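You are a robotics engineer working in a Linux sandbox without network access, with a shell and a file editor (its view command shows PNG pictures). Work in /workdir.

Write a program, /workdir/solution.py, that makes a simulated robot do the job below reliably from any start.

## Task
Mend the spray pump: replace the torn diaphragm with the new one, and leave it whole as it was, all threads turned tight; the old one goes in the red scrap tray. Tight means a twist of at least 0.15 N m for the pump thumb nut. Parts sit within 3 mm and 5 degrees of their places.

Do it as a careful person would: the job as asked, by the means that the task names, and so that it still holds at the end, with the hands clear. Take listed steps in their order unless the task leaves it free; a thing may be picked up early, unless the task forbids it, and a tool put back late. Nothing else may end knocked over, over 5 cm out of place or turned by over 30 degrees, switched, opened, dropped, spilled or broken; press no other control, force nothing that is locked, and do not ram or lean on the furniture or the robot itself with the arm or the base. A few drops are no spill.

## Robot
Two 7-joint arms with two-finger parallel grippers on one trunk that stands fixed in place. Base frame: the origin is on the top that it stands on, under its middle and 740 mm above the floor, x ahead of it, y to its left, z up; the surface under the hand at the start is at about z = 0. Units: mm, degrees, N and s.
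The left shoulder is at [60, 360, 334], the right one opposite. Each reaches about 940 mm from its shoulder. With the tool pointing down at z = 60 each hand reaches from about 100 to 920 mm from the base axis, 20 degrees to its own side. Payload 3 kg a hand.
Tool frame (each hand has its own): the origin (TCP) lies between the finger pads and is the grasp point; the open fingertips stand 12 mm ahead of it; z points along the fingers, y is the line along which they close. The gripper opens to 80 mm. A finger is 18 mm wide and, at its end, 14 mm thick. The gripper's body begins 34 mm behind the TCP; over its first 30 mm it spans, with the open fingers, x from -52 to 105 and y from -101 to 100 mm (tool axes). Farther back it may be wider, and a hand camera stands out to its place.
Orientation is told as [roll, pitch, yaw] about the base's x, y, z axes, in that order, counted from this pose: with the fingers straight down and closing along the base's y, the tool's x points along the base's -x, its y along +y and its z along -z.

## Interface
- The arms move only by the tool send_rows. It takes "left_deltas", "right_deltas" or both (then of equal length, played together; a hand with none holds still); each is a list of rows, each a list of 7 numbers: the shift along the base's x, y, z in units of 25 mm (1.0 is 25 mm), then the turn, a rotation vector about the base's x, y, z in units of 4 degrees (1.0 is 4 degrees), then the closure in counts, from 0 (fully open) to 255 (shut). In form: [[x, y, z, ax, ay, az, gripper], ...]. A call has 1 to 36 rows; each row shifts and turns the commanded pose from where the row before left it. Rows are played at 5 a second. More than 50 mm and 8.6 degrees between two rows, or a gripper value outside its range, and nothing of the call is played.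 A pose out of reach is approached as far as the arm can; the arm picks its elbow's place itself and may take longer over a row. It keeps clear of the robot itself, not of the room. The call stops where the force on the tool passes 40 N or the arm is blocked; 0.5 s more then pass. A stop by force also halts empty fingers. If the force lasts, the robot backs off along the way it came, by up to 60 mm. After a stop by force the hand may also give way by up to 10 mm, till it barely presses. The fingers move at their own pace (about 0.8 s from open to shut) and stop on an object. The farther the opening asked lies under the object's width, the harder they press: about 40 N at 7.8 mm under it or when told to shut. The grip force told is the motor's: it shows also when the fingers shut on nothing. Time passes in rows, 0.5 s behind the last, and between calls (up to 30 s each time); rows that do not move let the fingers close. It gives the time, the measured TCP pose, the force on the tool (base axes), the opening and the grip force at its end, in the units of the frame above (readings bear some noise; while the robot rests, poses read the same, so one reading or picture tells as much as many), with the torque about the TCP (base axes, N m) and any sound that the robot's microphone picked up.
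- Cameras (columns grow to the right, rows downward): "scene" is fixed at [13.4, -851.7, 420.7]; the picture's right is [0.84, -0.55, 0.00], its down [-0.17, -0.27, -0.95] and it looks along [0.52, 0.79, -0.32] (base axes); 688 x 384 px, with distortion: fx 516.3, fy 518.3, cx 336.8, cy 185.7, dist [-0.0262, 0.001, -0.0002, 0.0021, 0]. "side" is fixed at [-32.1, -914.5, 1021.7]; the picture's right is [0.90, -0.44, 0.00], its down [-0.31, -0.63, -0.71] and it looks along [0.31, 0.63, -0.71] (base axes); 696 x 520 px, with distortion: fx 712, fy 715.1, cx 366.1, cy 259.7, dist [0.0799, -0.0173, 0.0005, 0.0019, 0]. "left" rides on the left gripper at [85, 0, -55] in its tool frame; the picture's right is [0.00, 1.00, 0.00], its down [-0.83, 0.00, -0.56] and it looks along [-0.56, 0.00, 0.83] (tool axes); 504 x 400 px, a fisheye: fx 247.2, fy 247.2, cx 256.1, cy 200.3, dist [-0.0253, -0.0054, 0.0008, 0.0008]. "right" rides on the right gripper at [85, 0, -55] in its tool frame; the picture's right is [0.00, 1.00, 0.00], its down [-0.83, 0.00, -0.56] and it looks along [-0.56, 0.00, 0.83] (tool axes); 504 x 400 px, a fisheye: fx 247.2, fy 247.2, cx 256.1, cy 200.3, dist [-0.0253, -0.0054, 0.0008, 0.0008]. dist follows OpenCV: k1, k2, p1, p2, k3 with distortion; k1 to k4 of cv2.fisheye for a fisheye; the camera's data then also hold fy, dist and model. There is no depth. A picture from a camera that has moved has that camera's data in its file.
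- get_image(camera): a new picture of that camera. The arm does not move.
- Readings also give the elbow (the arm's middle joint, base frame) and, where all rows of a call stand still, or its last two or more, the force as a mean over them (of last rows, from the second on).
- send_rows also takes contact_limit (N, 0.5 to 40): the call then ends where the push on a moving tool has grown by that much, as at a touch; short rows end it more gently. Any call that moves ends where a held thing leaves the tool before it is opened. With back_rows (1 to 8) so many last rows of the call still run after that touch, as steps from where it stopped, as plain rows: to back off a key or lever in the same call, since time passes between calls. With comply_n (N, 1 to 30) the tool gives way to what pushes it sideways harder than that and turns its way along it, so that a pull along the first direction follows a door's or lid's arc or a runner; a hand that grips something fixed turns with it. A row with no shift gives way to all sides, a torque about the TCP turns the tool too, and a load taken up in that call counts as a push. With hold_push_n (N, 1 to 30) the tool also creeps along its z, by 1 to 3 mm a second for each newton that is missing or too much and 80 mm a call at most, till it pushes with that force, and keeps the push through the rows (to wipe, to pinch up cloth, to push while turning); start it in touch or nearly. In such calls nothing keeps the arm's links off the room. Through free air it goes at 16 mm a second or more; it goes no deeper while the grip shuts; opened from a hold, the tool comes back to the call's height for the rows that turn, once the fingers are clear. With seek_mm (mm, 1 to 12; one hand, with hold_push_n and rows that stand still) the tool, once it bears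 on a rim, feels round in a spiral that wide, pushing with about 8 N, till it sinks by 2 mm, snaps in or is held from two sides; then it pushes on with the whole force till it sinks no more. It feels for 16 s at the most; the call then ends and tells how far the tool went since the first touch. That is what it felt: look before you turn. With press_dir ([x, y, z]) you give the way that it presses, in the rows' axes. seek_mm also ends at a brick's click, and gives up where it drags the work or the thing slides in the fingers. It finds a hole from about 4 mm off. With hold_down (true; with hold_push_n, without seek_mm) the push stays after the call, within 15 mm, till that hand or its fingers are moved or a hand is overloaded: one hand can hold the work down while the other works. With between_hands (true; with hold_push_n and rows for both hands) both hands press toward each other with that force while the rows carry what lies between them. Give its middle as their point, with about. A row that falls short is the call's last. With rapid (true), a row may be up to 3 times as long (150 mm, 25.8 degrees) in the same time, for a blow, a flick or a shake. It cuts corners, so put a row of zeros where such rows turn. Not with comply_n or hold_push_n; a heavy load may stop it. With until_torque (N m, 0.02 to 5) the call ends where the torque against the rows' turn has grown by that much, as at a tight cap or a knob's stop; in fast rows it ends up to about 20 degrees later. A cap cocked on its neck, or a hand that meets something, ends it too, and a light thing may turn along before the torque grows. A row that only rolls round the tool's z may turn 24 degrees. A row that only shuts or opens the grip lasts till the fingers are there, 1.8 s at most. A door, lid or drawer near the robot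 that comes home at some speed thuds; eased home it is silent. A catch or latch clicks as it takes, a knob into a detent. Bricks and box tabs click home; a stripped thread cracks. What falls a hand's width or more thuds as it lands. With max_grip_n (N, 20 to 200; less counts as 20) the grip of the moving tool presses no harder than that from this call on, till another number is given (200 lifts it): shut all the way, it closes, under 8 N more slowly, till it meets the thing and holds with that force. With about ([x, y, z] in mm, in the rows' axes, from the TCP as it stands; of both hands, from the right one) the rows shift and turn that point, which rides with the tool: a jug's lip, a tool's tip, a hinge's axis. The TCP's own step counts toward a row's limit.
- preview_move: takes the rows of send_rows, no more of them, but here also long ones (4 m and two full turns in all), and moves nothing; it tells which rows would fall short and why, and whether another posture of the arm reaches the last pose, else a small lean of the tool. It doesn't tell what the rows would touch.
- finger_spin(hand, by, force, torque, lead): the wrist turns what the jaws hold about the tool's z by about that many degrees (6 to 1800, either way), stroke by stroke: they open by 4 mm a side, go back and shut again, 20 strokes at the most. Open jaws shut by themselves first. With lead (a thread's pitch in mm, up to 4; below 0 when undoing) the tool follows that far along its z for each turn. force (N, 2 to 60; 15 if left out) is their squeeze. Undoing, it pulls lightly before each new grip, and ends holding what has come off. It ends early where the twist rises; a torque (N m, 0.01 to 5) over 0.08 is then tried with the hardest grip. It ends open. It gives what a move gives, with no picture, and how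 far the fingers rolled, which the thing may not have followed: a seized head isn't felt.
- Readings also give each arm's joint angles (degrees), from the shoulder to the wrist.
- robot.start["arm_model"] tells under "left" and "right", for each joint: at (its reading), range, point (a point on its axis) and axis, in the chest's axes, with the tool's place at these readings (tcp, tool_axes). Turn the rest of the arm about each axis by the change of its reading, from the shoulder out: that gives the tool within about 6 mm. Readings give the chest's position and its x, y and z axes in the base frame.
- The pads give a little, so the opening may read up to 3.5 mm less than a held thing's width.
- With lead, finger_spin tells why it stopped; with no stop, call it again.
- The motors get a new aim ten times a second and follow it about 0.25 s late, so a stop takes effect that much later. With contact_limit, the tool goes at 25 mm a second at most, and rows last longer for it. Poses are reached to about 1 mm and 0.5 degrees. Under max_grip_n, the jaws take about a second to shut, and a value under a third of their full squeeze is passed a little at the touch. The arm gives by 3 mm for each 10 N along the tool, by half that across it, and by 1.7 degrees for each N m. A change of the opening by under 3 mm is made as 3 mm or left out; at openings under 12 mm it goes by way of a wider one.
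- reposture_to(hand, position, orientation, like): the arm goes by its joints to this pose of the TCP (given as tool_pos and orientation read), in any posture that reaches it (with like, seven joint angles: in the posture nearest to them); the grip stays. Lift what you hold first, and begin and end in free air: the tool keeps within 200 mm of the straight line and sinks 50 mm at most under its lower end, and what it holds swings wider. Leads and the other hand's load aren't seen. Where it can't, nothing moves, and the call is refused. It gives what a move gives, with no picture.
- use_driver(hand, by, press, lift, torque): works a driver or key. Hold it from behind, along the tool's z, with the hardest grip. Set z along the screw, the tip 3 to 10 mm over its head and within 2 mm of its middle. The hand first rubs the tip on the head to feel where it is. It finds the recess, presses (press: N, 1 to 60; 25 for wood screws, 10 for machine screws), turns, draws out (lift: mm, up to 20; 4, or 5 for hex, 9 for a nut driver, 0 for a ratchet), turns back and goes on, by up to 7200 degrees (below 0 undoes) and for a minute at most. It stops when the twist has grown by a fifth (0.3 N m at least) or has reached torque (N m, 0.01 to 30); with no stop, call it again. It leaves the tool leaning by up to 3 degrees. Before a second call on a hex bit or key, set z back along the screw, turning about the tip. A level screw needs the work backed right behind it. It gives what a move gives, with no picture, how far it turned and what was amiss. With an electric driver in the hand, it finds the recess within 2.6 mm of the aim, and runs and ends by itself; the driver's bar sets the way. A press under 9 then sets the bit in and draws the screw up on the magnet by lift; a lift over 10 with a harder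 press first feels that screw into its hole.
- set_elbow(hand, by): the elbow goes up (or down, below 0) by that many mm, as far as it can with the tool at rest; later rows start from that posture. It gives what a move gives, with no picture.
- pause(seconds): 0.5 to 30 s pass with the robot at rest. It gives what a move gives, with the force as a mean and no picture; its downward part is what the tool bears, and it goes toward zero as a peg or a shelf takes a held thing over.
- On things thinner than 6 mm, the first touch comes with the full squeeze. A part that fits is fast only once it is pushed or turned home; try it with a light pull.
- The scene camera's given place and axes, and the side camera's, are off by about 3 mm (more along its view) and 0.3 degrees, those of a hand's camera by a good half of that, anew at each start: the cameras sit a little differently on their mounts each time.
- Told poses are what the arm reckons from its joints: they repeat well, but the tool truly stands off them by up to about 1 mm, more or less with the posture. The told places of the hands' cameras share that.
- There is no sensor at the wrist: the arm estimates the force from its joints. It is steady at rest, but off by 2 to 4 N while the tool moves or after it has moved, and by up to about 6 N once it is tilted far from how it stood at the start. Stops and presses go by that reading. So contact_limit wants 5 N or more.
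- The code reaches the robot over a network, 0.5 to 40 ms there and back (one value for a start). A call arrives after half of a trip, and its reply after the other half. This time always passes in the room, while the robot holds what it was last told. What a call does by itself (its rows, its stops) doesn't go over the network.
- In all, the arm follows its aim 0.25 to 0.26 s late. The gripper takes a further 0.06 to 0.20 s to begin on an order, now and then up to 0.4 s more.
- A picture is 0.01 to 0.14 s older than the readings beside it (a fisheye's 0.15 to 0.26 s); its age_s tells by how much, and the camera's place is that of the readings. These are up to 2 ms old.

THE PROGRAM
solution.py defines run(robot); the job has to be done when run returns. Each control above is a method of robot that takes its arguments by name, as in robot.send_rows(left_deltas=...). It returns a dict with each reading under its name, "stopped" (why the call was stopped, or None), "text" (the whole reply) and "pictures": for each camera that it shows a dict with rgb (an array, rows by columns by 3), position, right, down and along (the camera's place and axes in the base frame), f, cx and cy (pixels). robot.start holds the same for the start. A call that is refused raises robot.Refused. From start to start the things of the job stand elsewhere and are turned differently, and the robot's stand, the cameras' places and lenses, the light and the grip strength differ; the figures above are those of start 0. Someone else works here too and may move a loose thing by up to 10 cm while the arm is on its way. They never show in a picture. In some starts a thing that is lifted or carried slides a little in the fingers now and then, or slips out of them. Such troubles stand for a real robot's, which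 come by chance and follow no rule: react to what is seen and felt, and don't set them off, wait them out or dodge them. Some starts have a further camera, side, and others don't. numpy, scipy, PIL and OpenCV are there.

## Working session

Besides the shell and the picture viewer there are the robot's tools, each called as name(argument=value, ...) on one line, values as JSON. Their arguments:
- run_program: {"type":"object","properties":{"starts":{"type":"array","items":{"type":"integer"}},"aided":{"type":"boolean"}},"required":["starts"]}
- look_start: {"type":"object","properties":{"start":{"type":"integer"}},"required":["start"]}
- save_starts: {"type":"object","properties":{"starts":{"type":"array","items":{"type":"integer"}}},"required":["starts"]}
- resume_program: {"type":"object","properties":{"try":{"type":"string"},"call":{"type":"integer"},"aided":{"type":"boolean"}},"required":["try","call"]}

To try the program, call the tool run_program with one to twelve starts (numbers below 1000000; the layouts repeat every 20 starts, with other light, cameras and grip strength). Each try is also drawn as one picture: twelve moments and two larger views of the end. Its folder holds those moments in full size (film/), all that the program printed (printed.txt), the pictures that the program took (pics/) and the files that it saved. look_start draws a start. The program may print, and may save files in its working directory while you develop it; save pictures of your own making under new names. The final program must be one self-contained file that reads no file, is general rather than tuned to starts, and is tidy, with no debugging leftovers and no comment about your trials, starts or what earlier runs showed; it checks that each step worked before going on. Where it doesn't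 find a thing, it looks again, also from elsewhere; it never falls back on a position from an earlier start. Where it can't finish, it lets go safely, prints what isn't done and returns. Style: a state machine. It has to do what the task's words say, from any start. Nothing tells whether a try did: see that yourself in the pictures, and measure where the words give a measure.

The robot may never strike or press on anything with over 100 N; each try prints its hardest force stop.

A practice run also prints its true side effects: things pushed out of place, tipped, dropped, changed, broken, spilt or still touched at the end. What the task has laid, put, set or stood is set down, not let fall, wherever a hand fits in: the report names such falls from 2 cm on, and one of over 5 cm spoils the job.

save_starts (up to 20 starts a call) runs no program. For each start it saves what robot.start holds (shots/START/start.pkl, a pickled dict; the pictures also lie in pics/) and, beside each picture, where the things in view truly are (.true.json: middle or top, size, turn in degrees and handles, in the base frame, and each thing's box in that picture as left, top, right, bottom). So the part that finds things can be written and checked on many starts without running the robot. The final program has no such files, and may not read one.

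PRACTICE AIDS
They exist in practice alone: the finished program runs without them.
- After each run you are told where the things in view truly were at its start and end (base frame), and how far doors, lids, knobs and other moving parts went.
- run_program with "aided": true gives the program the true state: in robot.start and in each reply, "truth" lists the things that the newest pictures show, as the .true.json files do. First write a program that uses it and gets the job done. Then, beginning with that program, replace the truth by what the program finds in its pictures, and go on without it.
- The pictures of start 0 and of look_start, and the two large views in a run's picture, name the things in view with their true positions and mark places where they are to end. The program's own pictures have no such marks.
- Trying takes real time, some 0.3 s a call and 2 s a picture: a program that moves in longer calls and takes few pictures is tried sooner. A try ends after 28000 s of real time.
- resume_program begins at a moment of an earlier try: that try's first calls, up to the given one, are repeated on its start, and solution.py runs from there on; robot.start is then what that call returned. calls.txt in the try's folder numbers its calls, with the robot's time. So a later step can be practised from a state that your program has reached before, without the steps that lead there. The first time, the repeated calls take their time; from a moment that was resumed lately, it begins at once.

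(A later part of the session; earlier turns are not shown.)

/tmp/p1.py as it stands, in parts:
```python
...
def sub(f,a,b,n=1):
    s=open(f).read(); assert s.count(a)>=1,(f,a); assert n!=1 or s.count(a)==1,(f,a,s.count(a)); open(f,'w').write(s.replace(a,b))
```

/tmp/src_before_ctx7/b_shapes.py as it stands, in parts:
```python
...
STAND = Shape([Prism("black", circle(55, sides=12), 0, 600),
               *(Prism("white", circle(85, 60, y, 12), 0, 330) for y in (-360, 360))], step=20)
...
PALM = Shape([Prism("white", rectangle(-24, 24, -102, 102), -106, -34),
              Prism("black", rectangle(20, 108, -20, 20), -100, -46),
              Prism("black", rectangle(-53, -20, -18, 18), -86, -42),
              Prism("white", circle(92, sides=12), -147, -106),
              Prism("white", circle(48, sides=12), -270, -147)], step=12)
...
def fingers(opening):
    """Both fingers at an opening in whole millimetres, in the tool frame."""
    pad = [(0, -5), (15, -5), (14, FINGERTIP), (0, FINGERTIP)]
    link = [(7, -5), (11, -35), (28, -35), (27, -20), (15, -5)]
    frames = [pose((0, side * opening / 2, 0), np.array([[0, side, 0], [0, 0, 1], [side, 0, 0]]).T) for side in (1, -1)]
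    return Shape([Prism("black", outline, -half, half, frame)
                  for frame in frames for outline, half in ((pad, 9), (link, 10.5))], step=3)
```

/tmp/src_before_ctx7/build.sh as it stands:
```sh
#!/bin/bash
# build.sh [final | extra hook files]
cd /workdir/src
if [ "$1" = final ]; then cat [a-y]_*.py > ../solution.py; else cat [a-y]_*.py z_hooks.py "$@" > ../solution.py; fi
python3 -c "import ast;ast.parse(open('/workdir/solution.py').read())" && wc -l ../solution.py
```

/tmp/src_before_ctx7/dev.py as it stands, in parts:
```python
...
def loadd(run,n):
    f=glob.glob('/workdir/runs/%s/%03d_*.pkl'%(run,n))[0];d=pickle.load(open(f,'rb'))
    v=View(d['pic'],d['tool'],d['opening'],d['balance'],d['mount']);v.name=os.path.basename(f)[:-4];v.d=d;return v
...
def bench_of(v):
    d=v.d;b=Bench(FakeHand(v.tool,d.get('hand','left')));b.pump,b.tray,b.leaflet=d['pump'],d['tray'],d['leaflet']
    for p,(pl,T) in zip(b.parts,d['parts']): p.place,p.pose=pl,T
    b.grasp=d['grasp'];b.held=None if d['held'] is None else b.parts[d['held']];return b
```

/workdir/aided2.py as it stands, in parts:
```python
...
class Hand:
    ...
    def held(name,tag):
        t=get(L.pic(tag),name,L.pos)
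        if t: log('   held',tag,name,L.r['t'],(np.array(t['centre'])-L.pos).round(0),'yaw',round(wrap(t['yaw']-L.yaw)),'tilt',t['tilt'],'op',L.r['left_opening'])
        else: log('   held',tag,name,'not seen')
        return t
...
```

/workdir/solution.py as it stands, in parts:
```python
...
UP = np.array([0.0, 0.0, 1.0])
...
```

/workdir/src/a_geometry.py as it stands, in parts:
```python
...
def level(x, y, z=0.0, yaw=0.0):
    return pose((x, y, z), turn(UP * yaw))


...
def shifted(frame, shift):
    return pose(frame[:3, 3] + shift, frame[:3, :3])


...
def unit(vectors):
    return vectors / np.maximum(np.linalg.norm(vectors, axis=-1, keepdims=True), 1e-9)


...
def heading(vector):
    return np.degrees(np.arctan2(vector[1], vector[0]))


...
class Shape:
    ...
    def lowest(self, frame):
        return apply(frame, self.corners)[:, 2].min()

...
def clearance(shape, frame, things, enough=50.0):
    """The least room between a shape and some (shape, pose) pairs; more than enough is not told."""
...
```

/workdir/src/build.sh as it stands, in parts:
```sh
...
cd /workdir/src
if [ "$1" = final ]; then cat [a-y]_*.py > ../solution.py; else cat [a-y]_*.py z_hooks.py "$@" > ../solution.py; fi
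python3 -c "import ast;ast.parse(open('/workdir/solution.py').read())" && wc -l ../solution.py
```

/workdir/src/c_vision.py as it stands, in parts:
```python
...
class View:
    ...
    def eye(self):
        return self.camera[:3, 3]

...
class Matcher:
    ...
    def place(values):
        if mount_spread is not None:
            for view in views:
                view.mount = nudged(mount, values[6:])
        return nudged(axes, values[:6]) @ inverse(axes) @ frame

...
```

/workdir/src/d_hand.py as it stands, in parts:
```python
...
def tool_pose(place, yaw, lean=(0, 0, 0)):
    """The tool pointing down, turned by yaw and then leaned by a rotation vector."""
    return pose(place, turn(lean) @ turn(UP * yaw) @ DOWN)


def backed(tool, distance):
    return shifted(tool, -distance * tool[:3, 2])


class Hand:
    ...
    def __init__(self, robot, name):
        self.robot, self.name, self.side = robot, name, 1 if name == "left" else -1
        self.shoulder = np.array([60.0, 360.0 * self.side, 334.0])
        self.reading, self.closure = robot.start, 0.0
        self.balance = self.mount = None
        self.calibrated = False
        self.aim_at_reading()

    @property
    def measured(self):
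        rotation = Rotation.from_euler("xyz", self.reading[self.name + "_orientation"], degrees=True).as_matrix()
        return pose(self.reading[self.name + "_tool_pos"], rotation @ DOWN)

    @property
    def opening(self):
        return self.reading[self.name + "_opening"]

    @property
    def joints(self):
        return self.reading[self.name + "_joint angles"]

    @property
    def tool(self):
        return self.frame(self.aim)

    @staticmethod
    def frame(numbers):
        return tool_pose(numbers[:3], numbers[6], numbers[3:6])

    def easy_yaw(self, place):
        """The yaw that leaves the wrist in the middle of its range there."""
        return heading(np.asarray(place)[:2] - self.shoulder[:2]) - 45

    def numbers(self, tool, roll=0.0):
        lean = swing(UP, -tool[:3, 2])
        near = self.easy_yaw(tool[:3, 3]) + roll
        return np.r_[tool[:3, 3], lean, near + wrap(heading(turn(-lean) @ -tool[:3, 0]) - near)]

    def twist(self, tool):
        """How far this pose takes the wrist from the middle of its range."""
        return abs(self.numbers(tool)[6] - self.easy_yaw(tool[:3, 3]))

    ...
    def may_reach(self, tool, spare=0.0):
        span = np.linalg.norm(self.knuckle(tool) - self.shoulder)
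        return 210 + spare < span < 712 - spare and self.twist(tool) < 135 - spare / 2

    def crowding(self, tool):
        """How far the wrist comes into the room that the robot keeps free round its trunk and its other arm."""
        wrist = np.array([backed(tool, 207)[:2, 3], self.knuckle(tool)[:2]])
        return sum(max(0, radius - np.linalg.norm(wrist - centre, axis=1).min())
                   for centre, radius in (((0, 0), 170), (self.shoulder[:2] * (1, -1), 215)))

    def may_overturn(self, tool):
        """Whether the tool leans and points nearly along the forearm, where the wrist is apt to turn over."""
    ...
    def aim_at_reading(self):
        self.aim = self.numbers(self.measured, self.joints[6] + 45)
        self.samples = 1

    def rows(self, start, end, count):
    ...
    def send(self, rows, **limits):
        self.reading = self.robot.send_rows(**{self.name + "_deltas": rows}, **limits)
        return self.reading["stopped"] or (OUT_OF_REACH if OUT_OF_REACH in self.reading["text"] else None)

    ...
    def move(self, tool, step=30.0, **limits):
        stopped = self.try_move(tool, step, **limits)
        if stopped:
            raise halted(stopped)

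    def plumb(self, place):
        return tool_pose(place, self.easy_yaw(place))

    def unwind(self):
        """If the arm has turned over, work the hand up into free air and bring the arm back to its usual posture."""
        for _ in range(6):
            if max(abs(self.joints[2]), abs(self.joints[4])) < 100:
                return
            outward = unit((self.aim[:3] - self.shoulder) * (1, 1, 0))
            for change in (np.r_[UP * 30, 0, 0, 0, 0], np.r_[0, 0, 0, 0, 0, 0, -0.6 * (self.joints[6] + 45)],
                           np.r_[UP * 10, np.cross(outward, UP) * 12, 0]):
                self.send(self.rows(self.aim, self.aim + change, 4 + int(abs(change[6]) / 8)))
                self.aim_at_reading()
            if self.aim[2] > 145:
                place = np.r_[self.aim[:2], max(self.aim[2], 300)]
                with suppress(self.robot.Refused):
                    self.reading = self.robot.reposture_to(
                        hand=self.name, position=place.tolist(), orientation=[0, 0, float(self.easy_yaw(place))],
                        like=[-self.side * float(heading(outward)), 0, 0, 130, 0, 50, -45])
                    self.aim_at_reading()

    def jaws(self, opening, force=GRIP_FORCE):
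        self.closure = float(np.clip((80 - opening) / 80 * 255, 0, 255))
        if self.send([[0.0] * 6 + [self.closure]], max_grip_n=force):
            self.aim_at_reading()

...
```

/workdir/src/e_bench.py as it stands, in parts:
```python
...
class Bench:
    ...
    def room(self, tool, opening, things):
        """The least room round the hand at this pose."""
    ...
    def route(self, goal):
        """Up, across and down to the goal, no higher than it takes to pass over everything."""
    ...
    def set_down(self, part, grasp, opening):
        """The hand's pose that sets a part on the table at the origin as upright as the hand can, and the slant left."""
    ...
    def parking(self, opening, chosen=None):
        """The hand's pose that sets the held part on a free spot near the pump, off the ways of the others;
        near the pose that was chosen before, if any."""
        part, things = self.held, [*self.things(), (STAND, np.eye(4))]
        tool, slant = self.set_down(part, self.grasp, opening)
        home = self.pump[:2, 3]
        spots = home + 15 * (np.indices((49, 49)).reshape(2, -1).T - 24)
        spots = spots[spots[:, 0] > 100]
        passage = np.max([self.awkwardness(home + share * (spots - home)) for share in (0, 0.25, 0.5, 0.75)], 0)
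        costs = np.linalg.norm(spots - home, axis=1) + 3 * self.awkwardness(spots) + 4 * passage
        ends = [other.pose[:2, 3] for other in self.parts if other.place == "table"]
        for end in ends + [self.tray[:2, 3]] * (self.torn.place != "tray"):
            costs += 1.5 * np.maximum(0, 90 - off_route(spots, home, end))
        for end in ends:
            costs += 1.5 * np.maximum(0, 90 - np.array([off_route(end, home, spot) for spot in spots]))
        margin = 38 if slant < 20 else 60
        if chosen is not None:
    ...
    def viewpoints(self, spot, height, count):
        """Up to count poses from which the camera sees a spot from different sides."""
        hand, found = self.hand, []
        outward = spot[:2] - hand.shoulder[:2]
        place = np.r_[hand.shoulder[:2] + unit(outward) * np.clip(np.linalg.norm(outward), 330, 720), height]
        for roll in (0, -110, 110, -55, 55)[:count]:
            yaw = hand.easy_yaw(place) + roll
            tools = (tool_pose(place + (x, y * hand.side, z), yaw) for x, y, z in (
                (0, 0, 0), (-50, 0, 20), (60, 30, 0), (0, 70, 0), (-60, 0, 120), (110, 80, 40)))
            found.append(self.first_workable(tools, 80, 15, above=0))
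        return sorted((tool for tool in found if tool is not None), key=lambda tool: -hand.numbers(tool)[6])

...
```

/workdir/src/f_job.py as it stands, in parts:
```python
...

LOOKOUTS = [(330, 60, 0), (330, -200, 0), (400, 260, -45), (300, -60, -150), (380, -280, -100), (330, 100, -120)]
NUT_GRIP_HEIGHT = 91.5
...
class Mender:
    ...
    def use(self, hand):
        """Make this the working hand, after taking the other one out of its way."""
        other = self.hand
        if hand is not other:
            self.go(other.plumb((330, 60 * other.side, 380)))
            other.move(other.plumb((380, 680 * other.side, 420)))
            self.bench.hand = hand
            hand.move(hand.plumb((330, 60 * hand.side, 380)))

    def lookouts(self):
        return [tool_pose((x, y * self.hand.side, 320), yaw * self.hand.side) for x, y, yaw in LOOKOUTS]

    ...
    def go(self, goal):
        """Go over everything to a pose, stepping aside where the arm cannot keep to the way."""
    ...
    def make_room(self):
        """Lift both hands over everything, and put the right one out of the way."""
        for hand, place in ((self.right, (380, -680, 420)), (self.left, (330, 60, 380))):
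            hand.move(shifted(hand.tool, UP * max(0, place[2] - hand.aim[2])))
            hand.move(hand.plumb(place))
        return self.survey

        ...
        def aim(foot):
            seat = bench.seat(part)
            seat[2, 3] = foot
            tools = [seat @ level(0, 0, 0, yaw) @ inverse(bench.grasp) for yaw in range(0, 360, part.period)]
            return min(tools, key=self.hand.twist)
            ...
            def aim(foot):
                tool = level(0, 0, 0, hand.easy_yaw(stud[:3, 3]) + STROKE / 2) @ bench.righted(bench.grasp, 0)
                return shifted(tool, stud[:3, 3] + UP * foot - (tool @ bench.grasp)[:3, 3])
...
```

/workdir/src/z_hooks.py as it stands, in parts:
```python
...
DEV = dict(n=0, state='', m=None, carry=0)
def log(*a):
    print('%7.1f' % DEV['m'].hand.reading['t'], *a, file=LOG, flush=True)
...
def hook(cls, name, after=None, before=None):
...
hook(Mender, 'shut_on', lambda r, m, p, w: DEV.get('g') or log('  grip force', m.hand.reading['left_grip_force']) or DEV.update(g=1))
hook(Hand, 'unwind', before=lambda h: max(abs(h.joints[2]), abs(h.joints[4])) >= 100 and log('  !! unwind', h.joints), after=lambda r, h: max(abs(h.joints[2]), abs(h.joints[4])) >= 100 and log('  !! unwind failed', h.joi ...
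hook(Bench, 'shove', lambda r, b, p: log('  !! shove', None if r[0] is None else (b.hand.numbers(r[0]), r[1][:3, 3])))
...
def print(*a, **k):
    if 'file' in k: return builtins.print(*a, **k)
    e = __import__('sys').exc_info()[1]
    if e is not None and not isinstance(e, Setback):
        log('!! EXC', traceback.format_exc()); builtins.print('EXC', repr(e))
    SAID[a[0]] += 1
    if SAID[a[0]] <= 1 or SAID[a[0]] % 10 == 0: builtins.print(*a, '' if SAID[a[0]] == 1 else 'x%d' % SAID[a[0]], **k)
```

```bash
cd /workdir/src; cat > /tmp/e7.py <<'EOF'
exec(open('/tmp/p1.py').read())
sub('d_hand.py', "self.shoulder[:2]) - 45\n", "self.shoulder[:2]) - 45 * self.side\n")
sub('d_hand.py', "self.numbers(self.measured, self.joints[6] + 45)", "self.numbers(self.measured, self.roll)")
sub('d_hand.py', '''    @property
    def tool(self):
''', '''    @property
    def roll(self):
        """The yaw that the wrist's last joint stands off the middle of its range."""
        return self.side * (self.joints[6] + 45)

    @property
    def contorted(self):
        return max(abs(self.joints[0]) - 20, abs(self.joints[2]), abs(self.joints[4])) >= 100

    @property
    def tool(self):
''')
s=open('d_hand.py').read()
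a=s.index('    def unwind(self):'); b=s.index('    def jaws(')
s=s[:a]+'''    def swing_to(self, place):
        """Go through free air to the usual posture over a place. Gives whether the robot found a way."""
        bearing = heading(np.subtract(place, self.shoulder))
        try:
            self.reading = self.robot.reposture_to(
                hand=self.name, position=list(map(float, place)), orientation=[0, 0, float(self.easy_yaw(place))],
                like=[-self.side * float(bearing), 0, 0, 130, 0, 50, -45])
        except self.robot.Refused:
            return False
        self.aim_at_reading()
        return not self.reading["stopped"]

    def unwind(self):
        """If the arm has turned over, work the hand up into free air and bring the arm back to its usual posture."""
        for _ in range(6):
            if not self.contorted:
                return
            outward = unit((self.aim[:3] - self.shoulder) * (1, 1, 0))
            for change in (np.r_[UP * 30 * (self.aim[2] < 250), 0, 0, 0, -0.6 * self.roll], np.r_[outward * 10, 0, 0, 0, 0],
                           np.r_[UP * 10, np.cross(outward, UP) * 12 - 0.3 * self.aim[3:6], 0]):
                self.send(self.rows(self.aim, self.aim + change, 4 + int(abs(change[6]) / 8)))
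                self.aim_at_reading()
            if self.aim[2] > 145:
                self.swing_to(np.r_[self.aim[:2], max(self.aim[2], 300)])

'''+s[b:]
open('d_hand.py','w').write(s)
sub('z_hooks.py', "max(abs(h.joints[2]), abs(h.joints[4])) >= 100", "h.contorted", 2)
EOF
python3 /tmp/e7.py; grep -n "grasp\|parking" ../runs/040_start63/log.txt | sed -n 10,20p | cut -c1-160; cat > /tmp/q3.py <<'EOF'
import sys,time; sys.path.insert(0,'/workdir/src')
from dev import *
v=loadd('040_start63',int(sys.argv[1])); b=bench_of(v); b.hand.reading['left_opening']=53.; t=time.time()
g=b.parking(66); print(None if g is None else b.hand.numbers(g), time.time()-t, b.hand.aim)
print([b.hand.numbers(x) for x in b.route(shifted(g,UP*25))])
EOF
python3 /tmp/q3.py 30
```

```text
36:  261.9   parking [ 263.5   66.7   14.1   -0.3   -0.     0.  -180.3]
37:  269.4   #18 grasp True ag 0.84 [26.6  0.  14.1] up [  0.3   0.4 -57.3] yaw 0.2 op 53.3
38:  269.4   parking [283.5  33.5  14.    0.3  -0.4   0.  -90.1]
39:  274.5   #19 grasp True ag 0.86 [26.5  0.  14.2] up [  0.2   0.4 -57.3] yaw 0.1 op 53.3
40:  274.5   parking [283.4  33.6  14.1   0.2  -0.4   0.  -90.2]
47:  297.7   #22 grasp True ag 0.97 [ 0.6 -0.  14.3] up [  0.1   0.2 -57.3] yaw 0.1 op 53.3
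48:  297.7   parking [ 169.4   60.2   14.3   -0.2   -0.1    0.  -180.2]
66:  343.1   #28 grasp True ag 0.92 [-24.4   0.   15.6] up [23.9 -0.  52.1] yaw 0.1 op 53.5
67:  343.1   parking None
71:  349.7   parking None
87:  395.6   #34 grasp True ag 0.93 [-24.4   0.1  15. ] up [23.8  0.2 52.1] yaw 180.0 op 53.5Traceback (most recent call last):
  File "/tmp/q3.py", line 4, in <module>
    g=b.parking(66); print(None if g is None else b.hand.numbers(g), time.time()-t, b.hand.aim)
  File "/workdir/src/e_bench.py", line 255, in parking
    tool, slant = self.set_down(part, self.grasp, opening)
                  ~~~~~~~~~~~~~^^^^^^^^^^^^^^^^^^^^^^^^^^^
  File "/workdir/src/e_bench.py", line 166, in set_down
    middle = apply(tool @ grasp, part.shape.middle)
                                 ^^^^^^^^^^
AttributeError: 'NoneType' object has no attribute 'shape'
```

```bash
cd /workdir/src; python3 /tmp/q3.py 28; grep -c preview ../runs/040_start63/calls.txt; awk '$2>343 && $2<349.8' ../runs/040_start63/calls.txt | awk '{print $4}' | uniq -c
```

```text
None 4.689295053482056 [ 151.7   -55.1    41.1   -24.21    6.23    0.   -104.86]
128
      1 pause
      1 get_image
      1 send_rowsTraceback (most recent call last):
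  File "/tmp/q3.py", line 5, in <module>
    print([b.hand.numbers(x) for x in b.route(shifted(g,UP*25))])
                                              ~~~~~~~^^^^^^^^^
  File "/workdir/src/a_geometry.py", line 44, in shifted
    return pose(frame[:3, 3] + shift, frame[:3, :3])
                ~~~~~^^^^^^^
TypeError: 'NoneType' object is not subscriptable
```

```bash
cd /workdir/src; cat > /tmp/q3.py <<'EOF'
import sys,time; sys.path.insert(0,'/workdir/src')
from dev import *
v=loadd('040_start63',int(sys.argv[1])); b=bench_of(v); b.hand.reading['left_opening']=53.; t=time.time();h=b.hand
tool,slant=b.set_down(b.held,b.grasp,66); print(slant,h.numbers(tool), PALM.lowest(tool), fingers(76).lowest(tool))
things=[*b.things(),(STAND,np.eye(4))]
for spot in ((300,-300),(400,-350),(420,250),(550,300),(330,100)):
  for yaw in range(0,360,30):
    g=level(*spot,0,yaw)@tool
    print(spot,h.numbers(g)[3:].round(),h.may_reach(g,40),h.may_reach(g),round(h.twist(g)),h.may_overturn(g),round(h.crowding(g)),round(clearance(b.held.shape,g@b.grasp,things,60)),[round(b.room(e,76,things)) for e in (shifted(g,UP*12),backed(g,85))]) if h.may_reach(g) else 0
EOF
python3 /tmp/q3.py 28
```

```text
80 [14.55  0.55 75.74 -0.38 75.29  0.    0.  ] 13.668467089396614 63.60365869156817
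(300, -300) [ -65.  -38.    0. -240.] False True 125 True 0 23 [-16, -20]
(300, -300) [ -37.  -65.    0. -210.] True True 94 True 41 28 [-1, -16]
(300, -300) [   0.  -75.    0. -180.] True True 64 False 151 25 [-71, -72]
(400, -350) [ -65.  -38.    0. -240.] False True 130 True 0 60 [-29, -5]
(400, -350) [ -37.  -65.    0. -210.] True True 100 True 23 59 [-4, -10]
(400, -350) [   0.  -75.    0. -180.] False True 70 True 89 60 [-30, -76]
(420, 250) [-0. 75.  0. -0.] True True 61 False 0 46 [-22, -15]
(420, 250) [-38.  65.   0.  30.] True True 90 False 0 36 [15, 20]
(420, 250) [-65.  37.   0.  60.] False True 120 False 0 40 [20, 20]
(420, 250) [   0.  -75.    0. -180.] False True 117 True 0 46 [-10, -20]
(420, 250) [  38.  -65.    0. -150.] True True 86 True 0 38 [4, 12]
(420, 250) [  65.  -37.    0. -120.] True True 56 False 0 40 [-33, -9]
(420, 250) [ 75.   0.  -0. -90.] True True 26 False 0 57 [-63, -40]
(420, 250) [ 65.  38.  -0. -60.] True True 3 False 0 49 [-59, -6]
(420, 250) [ 37.  65.  -0. -30.] True True 32 False 0 36 [-56, -41]
(550, 300) [-0. 75.  0. -0.] False True 52 False 0 60 [20, 20]
(550, 300) [-38.  65.   0.  30.] True True 81 False 0 60 [20, 20]
(550, 300) [-65.  37.   0.  60.] True True 110 False 0 60 [20, 20]
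(550, 300) [   0.  -75.    0. -180.] False True 128 True 0 60 [-26, -14]
(550, 300) [  38.  -65.    0. -150.] True True 97 True 0 60 [-19, -30]
(550, 300) [  65.  -37.    0. -120.] True True 66 True 0 60 [-47, -14]
(550, 300) [ 75.   0.  -0. -90.] True True 36 False 0 60 [-49, -3]
(550, 300) [ 65.  38.  -0. -60.] True True 7 False 0 60 [-24, -7]
(550, 300) [ 37.  65.  -0. -30.] False True 23 False 0 60 [8, 20]
(330, 100) [-0. 75.  0. -0.] True True 87 False 0 -1 [-60, -25]
(330, 100) [-38.  65.   0.  30.] False True 117 False 0 4 [-60, -33]
(330, 100) [ -37.  -65.    0. -210.] False True 120 True 0 -1 [-15, -38]
(330, 100) [   0.  -75.    0. -180.] True True 89 True 18 6 [13, -4]
(330, 100) [  38.  -65.    0. -150.] True True 59 False 43 17 [7, -20]
(330, 100) [  65.  -37.    0. -120.] True True 29 False 0 10 [3, -20]
(330, 100) [ 75.   0.  -0. -90.] True True 0 False 0 3 [-8, -10]
(330, 100) [ 65.  38.  -0. -60.] True True 29 False 0 0 [-54, -19]
(330, 100) [ 37.  65.  -0. -30.] True True 58 False 0 -1 [-62, -35]
```

```bash
cd /workdir/src; cat > /tmp/e8.py <<'EOF'
exec(open('/tmp/p1.py').read())
sub('e_bench.py', '''        spots = home + 15 * (np.indices((49, 49)).reshape(2, -1).T - 24)
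        spots = spots[spots[:, 0] > 100]
''', '''        spots = np.array(list(product(range(110, 660, 15), range(-450, 451, 15))))
''')
sub('f_job.py', '''            self.go(other.plumb((330, 60 * other.side, 380)))
            other.move(other.plumb((380, 680 * other.side, 420)))
            self.bench.hand = hand
            hand.move(hand.plumb((330, 60 * hand.side, 380)))
''', '''            self.go(other.plumb(other.mirrored(READY)))
            other.cruise(RESTING)
            self.bench.hand = hand
            hand.cruise(READY)
''')
sub('f_job.py', '''        for hand, place in ((self.right, (380, -680, 420)), (self.left, (330, 60, 380))):
            hand.move(shifted(hand.tool, UP * max(0, place[2] - hand.aim[2])))
            hand.move(hand.plumb(place))
''', '''        for hand, place in ((self.right, RESTING), (self.left, READY)):
            hand.move(shifted(hand.tool, UP * max(0, place[2] - hand.aim[2])))
            hand.cruise(place)
''')
sub('f_job.py', '''LOOKOUTS = ''', '''READY, RESTING = (330, 60, 380), (380, 680, 420)
LOOKOUTS = ''')
sub('f_job.py', "tool_pose((x, y * self.hand.side, 320), yaw * self.hand.side)", "tool_pose(self.hand.mirrored((x, y, 320)), yaw * self.hand.side)")
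sub('e_bench.py', '''            tools = (tool_pose(place + (x, y * hand.side, z), yaw) for x, y, z in (
''', '''            tools = (tool_pose(place + hand.mirrored(shift), yaw) for shift in (
''')
sub('d_hand.py', '''    def easy_yaw(self, place):
''', '''    def mirrored(self, vector):
        """A vector given for the left arm, as it is for this one."""
        return np.multiply(vector, (1, self.side, 1))

    def easy_yaw(self, place):
''')
sub('d_hand.py', "np.array([60.0, 360.0 * self.side, 334.0])", "self.mirrored((60.0, 360.0, 334.0))")
sub('d_hand.py', '''    def unwind(self):
''', '''    def cruise(self, place):
        """Go to a place, given as for the left arm, high over everything."""
        if not self.swing_to(self.mirrored(place)):
            self.move(self.plumb(self.mirrored(place)))

    def unwind(self):
''')
EOF
python3 /tmp/e8.py; python3 - <<'EOF'
import sys,time; sys.path.insert(0,'/workdir/src')
from dev import *
v=loadd('040_start63',28); b=bench_of(v); b.hand.reading['left_opening']=53.; t=time.time()
g=b.parking(66); print(None if g is None else b.hand.numbers(g), time.time()-t, b.hand.aim)
print([b.hand.numbers(x) for x in b.route(shifted(g,UP*25))])
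EOF
cat >> z_hooks.py <<'EOF'
hook(Hand, 'swing_to', lambda r, h, p: DEV['m'] and log('  swing' if r else '  !! swing refused', h.name, p, h.joints))
EOF
./build.sh x_drop.txt
```

```text
[447.22 372.64  75.74 -64.14  39.43   0.    58.13] 0.7851548194885254 [ 151.7   -55.1    41.1   -24.21    6.23    0.   -104.86]
[array([ 151.7 ,  -55.1 ,   94.16,  -24.21,    6.23,    0.  , -104.86]), array([447.22, 372.64, 100.74, -64.14,  39.43,   0.  ,  58.13]), array([447.22, 372.64, 100.74, -64.14,  39.43,   0.  ,  58.13])]
1956 ../solution.py
```

run_program(starts=[63,67,62,65,69,72,73,78], aided=true)

```text
start 63: the program ran to its end; ended at 1261 s after 934 calls; force stops 0; side effects: none; picture: runs/043_start63/film.png
truly, at the start (base frame, mm): new diaphragm middle [250.0, -388.0, 7.0], turned 64.0 degrees; valve plate middle [230.0, -150.0, 51.0], turned -90.0 degrees; pump head middle [237.0, -150.0, 67.0], turned -90.0 degrees; pump thumb nut middle [230.0, -112.0, 76.0], turned -90.0 degrees; pump thumb nut middle [230.0, -188.0, 76.0], turned -90.0 degrees; torn diaphragm middle [230.0, -150.0, 48.0], turned -90.0 degrees; red scrap tray top [250.0, 230.0, 4.0], turned -90.0 degrees; pump leaflet middle [477.0, -38.0, 133.0], turned -95.0 degrees
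truly, at the end (base frame, mm): new diaphragm middle [230.0, -150.0, 48.0], turned -90.0 degrees; valve plate middle [230.0, -151.0, 51.0], turned -90.0 degrees; pump head middle [237.0, -151.0, 67.0], turned -90.0 degrees; pump thumb nut middle [230.0, -112.0, 76.0], turned -16.0 degrees; pump thumb nut middle [230.0, -188.0, 76.0], turned 79.0 degrees; torn diaphragm middle [263.0, 230.0, 11.0], turned -90.0 degrees; red scrap tray top [251.0, 229.0, 4.0], turned -90.0 degrees; pump leaflet middle [477.0, -38.0, 133.0], turned -95.0 degrees
set_aside, valve plate: it slipped out of the fingers 
discard, torn diaphragm: it slipped out of the fingers 
fit, new diaphragm: it slipped out of the fingers 
fit, pump head: it slipped out of the fingers 
set_aside, inlet thumb nut: there was no way to take hold of it 
set_aside, inlet thumb nut: it slipped out of the fingers 
The pump is mended and the torn diaphragm lies in the tray.

start 67: the program ran to its end; ended at 1566 s after 1325 calls; force stops 0; side effects: none; picture: runs/043_start67/film.png
truly, at the start (base frame, mm): new diaphragm middle [295.0, -321.0, 7.0], turned 141.0 degrees; valve plate middle [230.0, -100.0, 51.0], turned -90.0 degrees; pump head middle [237.0, -100.0, 67.0], turned -90.0 degrees; pump thumb nut middle [230.0, -62.0, 76.0], turned -90.0 degrees; pump thumb nut middle [230.0, -138.0, 76.0], turned -90.0 degrees; torn diaphragm middle [230.0, -100.0, 48.0], turned -90.0 degrees; red scrap tray top [250.0, 280.0, 4.0], turned -90.0 degrees; pump leaflet middle [543.0, 3.0, 133.0], turned -92.0 degrees
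truly, at the end (base frame, mm): new diaphragm middle [229.0, -100.0, 49.0], turned 90.0 degrees; valve plate middle [289.0, -147.0, 26.0], turned -84.0 degrees; pump head middle [275.0, 105.0, 10.0], turned -90.0 degrees; pump thumb nut middle [364.0, 89.0, 14.0], turned 178.0 degrees; pump thumb nut middle [335.0, -181.0, 14.0], turned 56.0 degrees; torn diaphragm middle [235.0, 281.0, 11.0], turned -92.0 degrees; red scrap tray top [250.0, 280.0, 4.0], turned -90.0 degrees; pump leaflet middle [543.0, 3.0, 133.0], turned -92.0 degrees
fit, valve plate: it slipped out of the fingers 
set_aside, inlet thumb nut: it slipped out of the fingers 
set_aside, valve plate: it slipped out of the fingers 
set_aside, valve plate: there was no way to take hold of it 
set_aside, valve plate: there was no way to take hold of it x10
set_aside, valve plate: there was no way to take hold of it x20
set_aside, valve plate: there was no way to take hold of it x30
Not done: the inlet thumb nut is not on the pump; the outlet thumb nut is not on the pump; the pump head is not on the pump; the valve plate is not on the pump; the inlet thumb nut is not tight; the outlet thumb nut is not tight.

start 62: the program ran to its end; ended at 916 s after 616 calls; force stops 0; side effects: none; picture: runs/043_start62/film.png
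truly, at the start (base frame, mm): new diaphragm middle [213.0, -217.0, 7.0], turned 85.0 degrees; valve plate middle [330.0, 0.0, 51.0], turned -90.0 degrees; pump head middle [337.0, 0.0, 67.0], turned -90.0 degrees; pump thumb nut middle [330.0, 38.0, 76.0], turned -90.0 degrees; pump thumb nut middle [330.0, -38.0, 76.0], turned -90.0 degrees; torn diaphragm middle [330.0, 0.0, 48.0], turned -90.0 degrees; red scrap tray top [350.0, 380.0, 4.0], turned -90.0 degrees; pump leaflet middle [697.0, 55.0, 133.0], turned -86.0 degrees; scrap tray middle [350.0, 380.0, 11.0], turned -90.0 degrees
truly, at the end (base frame, mm): new diaphragm middle [329.0, 0.0, 48.0], turned 90.0 degrees; valve plate middle [330.0, -1.0, 51.0], turned -90.0 degrees; pump head middle [337.0, -1.0, 67.0], turned -90.0 degrees; pump thumb nut middle [330.0, 38.0, 76.0], turned 81.0 degrees; pump thumb nut middle [330.0, -38.0, 76.0], turned 92.0 degrees; torn diaphragm middle [364.0, 380.0, 11.0], turned -90.0 degrees; red scrap tray top [350.0, 380.0, 4.0], turned -90.0 degrees; pump leaflet middle [697.0, 55.0, 133.0], turned -86.0 degrees
discard, torn diaphragm: it slipped out of the fingers 
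fit, new diaphragm: it slipped out of the fingers 
The pump is mended and the torn diaphragm lies in the tray.

start 65: the program ran to its end; ended at 1280 s after 961 calls; force stops 0; side effects: none; picture: runs/043_start65/film.png
truly, at the start (base frame, mm): new diaphragm middle [264.0, -322.0, 7.0], turned -71.0 degrees; valve plate middle [330.0, -100.0, 51.0], turned -90.0 degrees; pump head middle [337.0, -100.0, 67.0], turned -90.0 degrees; pump thumb nut middle [330.0, -62.0, 76.0], turned -90.0 degrees; pump thumb nut middle [330.0, -138.0, 76.0], turned -90.0 degrees; torn diaphragm middle [330.0, -100.0, 48.0], turned -90.0 degrees; red scrap tray top [350.0, 280.0, 4.0], turned -90.0 degrees; pump leaflet middle [609.0, -45.0, 133.0], turned -92.0 degrees; scrap tray middle [350.0, 280.0, 11.0], turned -90.0 degrees
truly, at the end (base frame, mm): new diaphragm middle [330.0, -100.0, 48.0], turned -90.0 degrees; valve plate middle [330.0, -101.0, 51.0], turned -90.0 degrees; pump head middle [337.0, -100.0, 67.0], turned -90.0 degrees; pump thumb nut middle [330.0, -62.0, 76.0], turned 94.0 degrees; pump thumb nut middle [330.0, -138.0, 76.0], turned 110.0 degrees; torn diaphragm middle [365.0, 279.0, 11.0], turned 90.0 degrees; red scrap tray top [350.0, 280.0, 4.0], turned -90.0 degrees; pump leaflet middle [609.0, -45.0, 133.0], turned -92.0 degrees
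discard, torn diaphragm: it slipped out of the fingers 
discard, torn diaphragm: it is not where it was 
fit, new diaphragm: it slipped out of the fingers 
The pump is mended and the torn diaphragm lies in the tray.

start 69: the program ran to its end; ended at 855 s after 615 calls; force stops 0; side effects: none; picture: runs/043_start69/film.png
truly, at the start (base frame, mm): new diaphragm middle [253.0, -253.0, 7.0], turned 64.0 degrees; valve plate middle [230.0, -100.0, 51.0], turned -90.0 degrees; pump head middle [237.0, -100.0, 67.0], turned -90.0 degrees; pump thumb nut middle [230.0, -62.0, 76.0], turned -90.0 degrees; pump thumb nut middle [230.0, -138.0, 76.0], turned -90.0 degrees; torn diaphragm middle [230.0, -100.0, 48.0], turned -90.0 degrees; red scrap tray top [250.0, 280.0, 4.0], turned -90.0 degrees; pump leaflet middle [559.0, 17.0, 133.0], turned -88.0 degrees
truly, at the end (base frame, mm): new diaphragm middle [230.0, -100.0, 48.0], turned 90.0 degrees; valve plate middle [230.0, -100.0, 51.0], turned -90.0 degrees; pump head middle [236.0, -100.0, 67.0], turned -90.0 degrees; pump thumb nut middle [230.0, -62.0, 76.0], turned 89.0 degrees; pump thumb nut middle [230.0, -138.0, 76.0], turned -113.0 degrees; torn diaphragm middle [264.0, 279.0, 11.0], turned -89.0 degrees; red scrap tray top [251.0, 279.0, 4.0], turned -90.0 degrees; pump leaflet middle [559.0, 17.0, 133.0], turned -88.0 degrees
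unscrew, outlet thumb nut: it slipped out of the fingers 
screw_on, inlet thumb nut: it slipped out of the fingers 
screw_on, outlet thumb nut: it slipped out of the fingers 
The pump is mended and the torn diaphragm lies in the tray.

start 72: the program ran to its end; ended at 1200 s after 915 calls; force stops 0; side effects: none; picture: runs/043_start72/film.png
truly, at the start (base frame, mm): new diaphragm middle [205.0, -279.0, 7.0], turned -120.0 degrees; valve plate middle [230.0, -100.0, 51.0], turned -90.0 degrees; pump head middle [237.0, -100.0, 67.0], turned -90.0 degrees; pump thumb nut middle [230.0, -62.0, 76.0], turned -90.0 degrees; pump thumb nut middle [230.0, -138.0, 76.0], turned -90.0 degrees; torn diaphragm middle [230.0, -100.0, 48.0], turned -90.0 degrees; red scrap tray top [250.0, 280.0, 4.0], turned -90.0 degrees; pump leaflet middle [550.0, -34.0, 133.0], turned -99.0 degrees; scrap tray middle [250.0, 280.0, 11.0], turned -90.0 degrees
truly, at the end (base frame, mm): new diaphragm middle [230.0, -100.0, 48.0], turned 90.0 degrees; valve plate middle [230.0, -100.0, 51.0], turned -90.0 degrees; pump head middle [236.0, -100.0, 67.0], turned -90.0 degrees; pump thumb nut middle [230.0, -62.0, 76.0], turned 90.0 degrees; pump thumb nut middle [230.0, -138.0, 76.0], turned 93.0 degrees; torn diaphragm middle [263.0, 262.0, 11.0], turned -90.0 degrees; red scrap tray top [250.0, 280.0, 4.0], turned -90.0 degrees; pump leaflet middle [550.0, -34.0, 133.0], turned -99.0 degrees
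set_aside, pump head: it slipped out of the fingers 
set_aside, valve plate: it slipped out of the fingers 
set_aside, valve plate: there was no way to take hold of it 
discard, torn diaphragm: it slipped out of the fingers 
discard, torn diaphragm: there was no way to take hold of it 
fit, valve plate: it slipped out of the fingers 
The pump is mended and the torn diaphragm lies in the tray.

start 73: the program ran to its end; ended at 847 s after 617 calls; force stops 0; side effects: none; picture: runs/043_start73/film.png
truly, at the start (base frame, mm): new diaphragm middle [165.0, -236.0, 7.0], turned -114.0 degrees; valve plate middle [280.0, -150.0, 51.0], turned -90.0 degrees; pump head middle [287.0, -150.0, 67.0], turned -90.0 degrees; pump thumb nut middle [280.0, -112.0, 76.0], turned -90.0 degrees; pump thumb nut middle [280.0, -188.0, 76.0], turned -90.0 degrees; torn diaphragm middle [280.0, -150.0, 48.0], turned -90.0 degrees; red scrap tray top [300.0, 230.0, 4.0], turned -90.0 degrees; pump leaflet middle [579.0, -274.0, 133.0], turned -71.0 degrees
truly, at the end (base frame, mm): new diaphragm middle [280.0, -150.0, 48.0], turned 90.0 degrees; valve plate middle [280.0, -151.0, 51.0], turned -90.0 degrees; pump head middle [287.0, -150.0, 67.0], turned -90.0 degrees; pump thumb nut middle [280.0, -112.0, 76.0], turned 99.0 degrees; pump thumb nut middle [280.0, -188.0, 76.0], turned 101.0 degrees; torn diaphragm middle [314.0, 211.0, 11.0], turned -90.0 degrees; red scrap tray top [301.0, 229.0, 4.0], turned -90.0 degrees; pump leaflet middle [579.0, -274.0, 133.0], turned -71.0 degrees
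discard, torn diaphragm: it slipped out of the fingers 
fit, pump head: it slipped out of the fingers 
The pump is mended and the torn diaphragm lies in the tray.

start 78: the program ran to its end; ended at 1006 s after 687 calls; force stops 0; side effects: none; picture: runs/043_start78/film.png
truly, at the start (base frame, mm): new diaphragm middle [294.0, -245.0, 7.0], turned -70.0 degrees; valve plate middle [230.0, -100.0, 51.0], turned -90.0 degrees; pump head middle [236.0, -100.0, 67.0], turned -90.0 degrees; pump thumb nut middle [230.0, -62.0, 76.0], turned -90.0 degrees; pump thumb nut middle [230.0, -138.0, 76.0], turned -90.0 degrees; torn diaphragm middle [230.0, -100.0, 48.0], turned -90.0 degrees; red scrap tray top [250.0, 280.0, 4.0], turned -90.0 degrees; pump leaflet middle [560.0, -155.0, 133.0], turned -75.0 degrees
truly, at the end (base frame, mm): new diaphragm middle [230.0, -101.0, 48.0], turned -90.0 degrees; valve plate middle [230.0, -101.0, 51.0], turned -90.0 degrees; pump head middle [237.0, -100.0, 67.0], turned -90.0 degrees; pump thumb nut middle [230.0, -62.0, 76.0], turned 92.0 degrees; pump thumb nut middle [230.0, -138.0, 76.0], turned 116.0 degrees; torn diaphragm middle [267.0, 278.0, 11.0], turned -89.0 degrees; red scrap tray top [254.0, 278.0, 4.0], turned -90.0 degrees; pump leaflet middle [576.0, -177.0, 133.0], turned -79.0 degrees
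set_aside, pump head: it slipped out of the fingers 
screw_on, inlet thumb nut: it slipped out of the fingers 
The pump is mended and the torn diaphragm lies in the tray.
```

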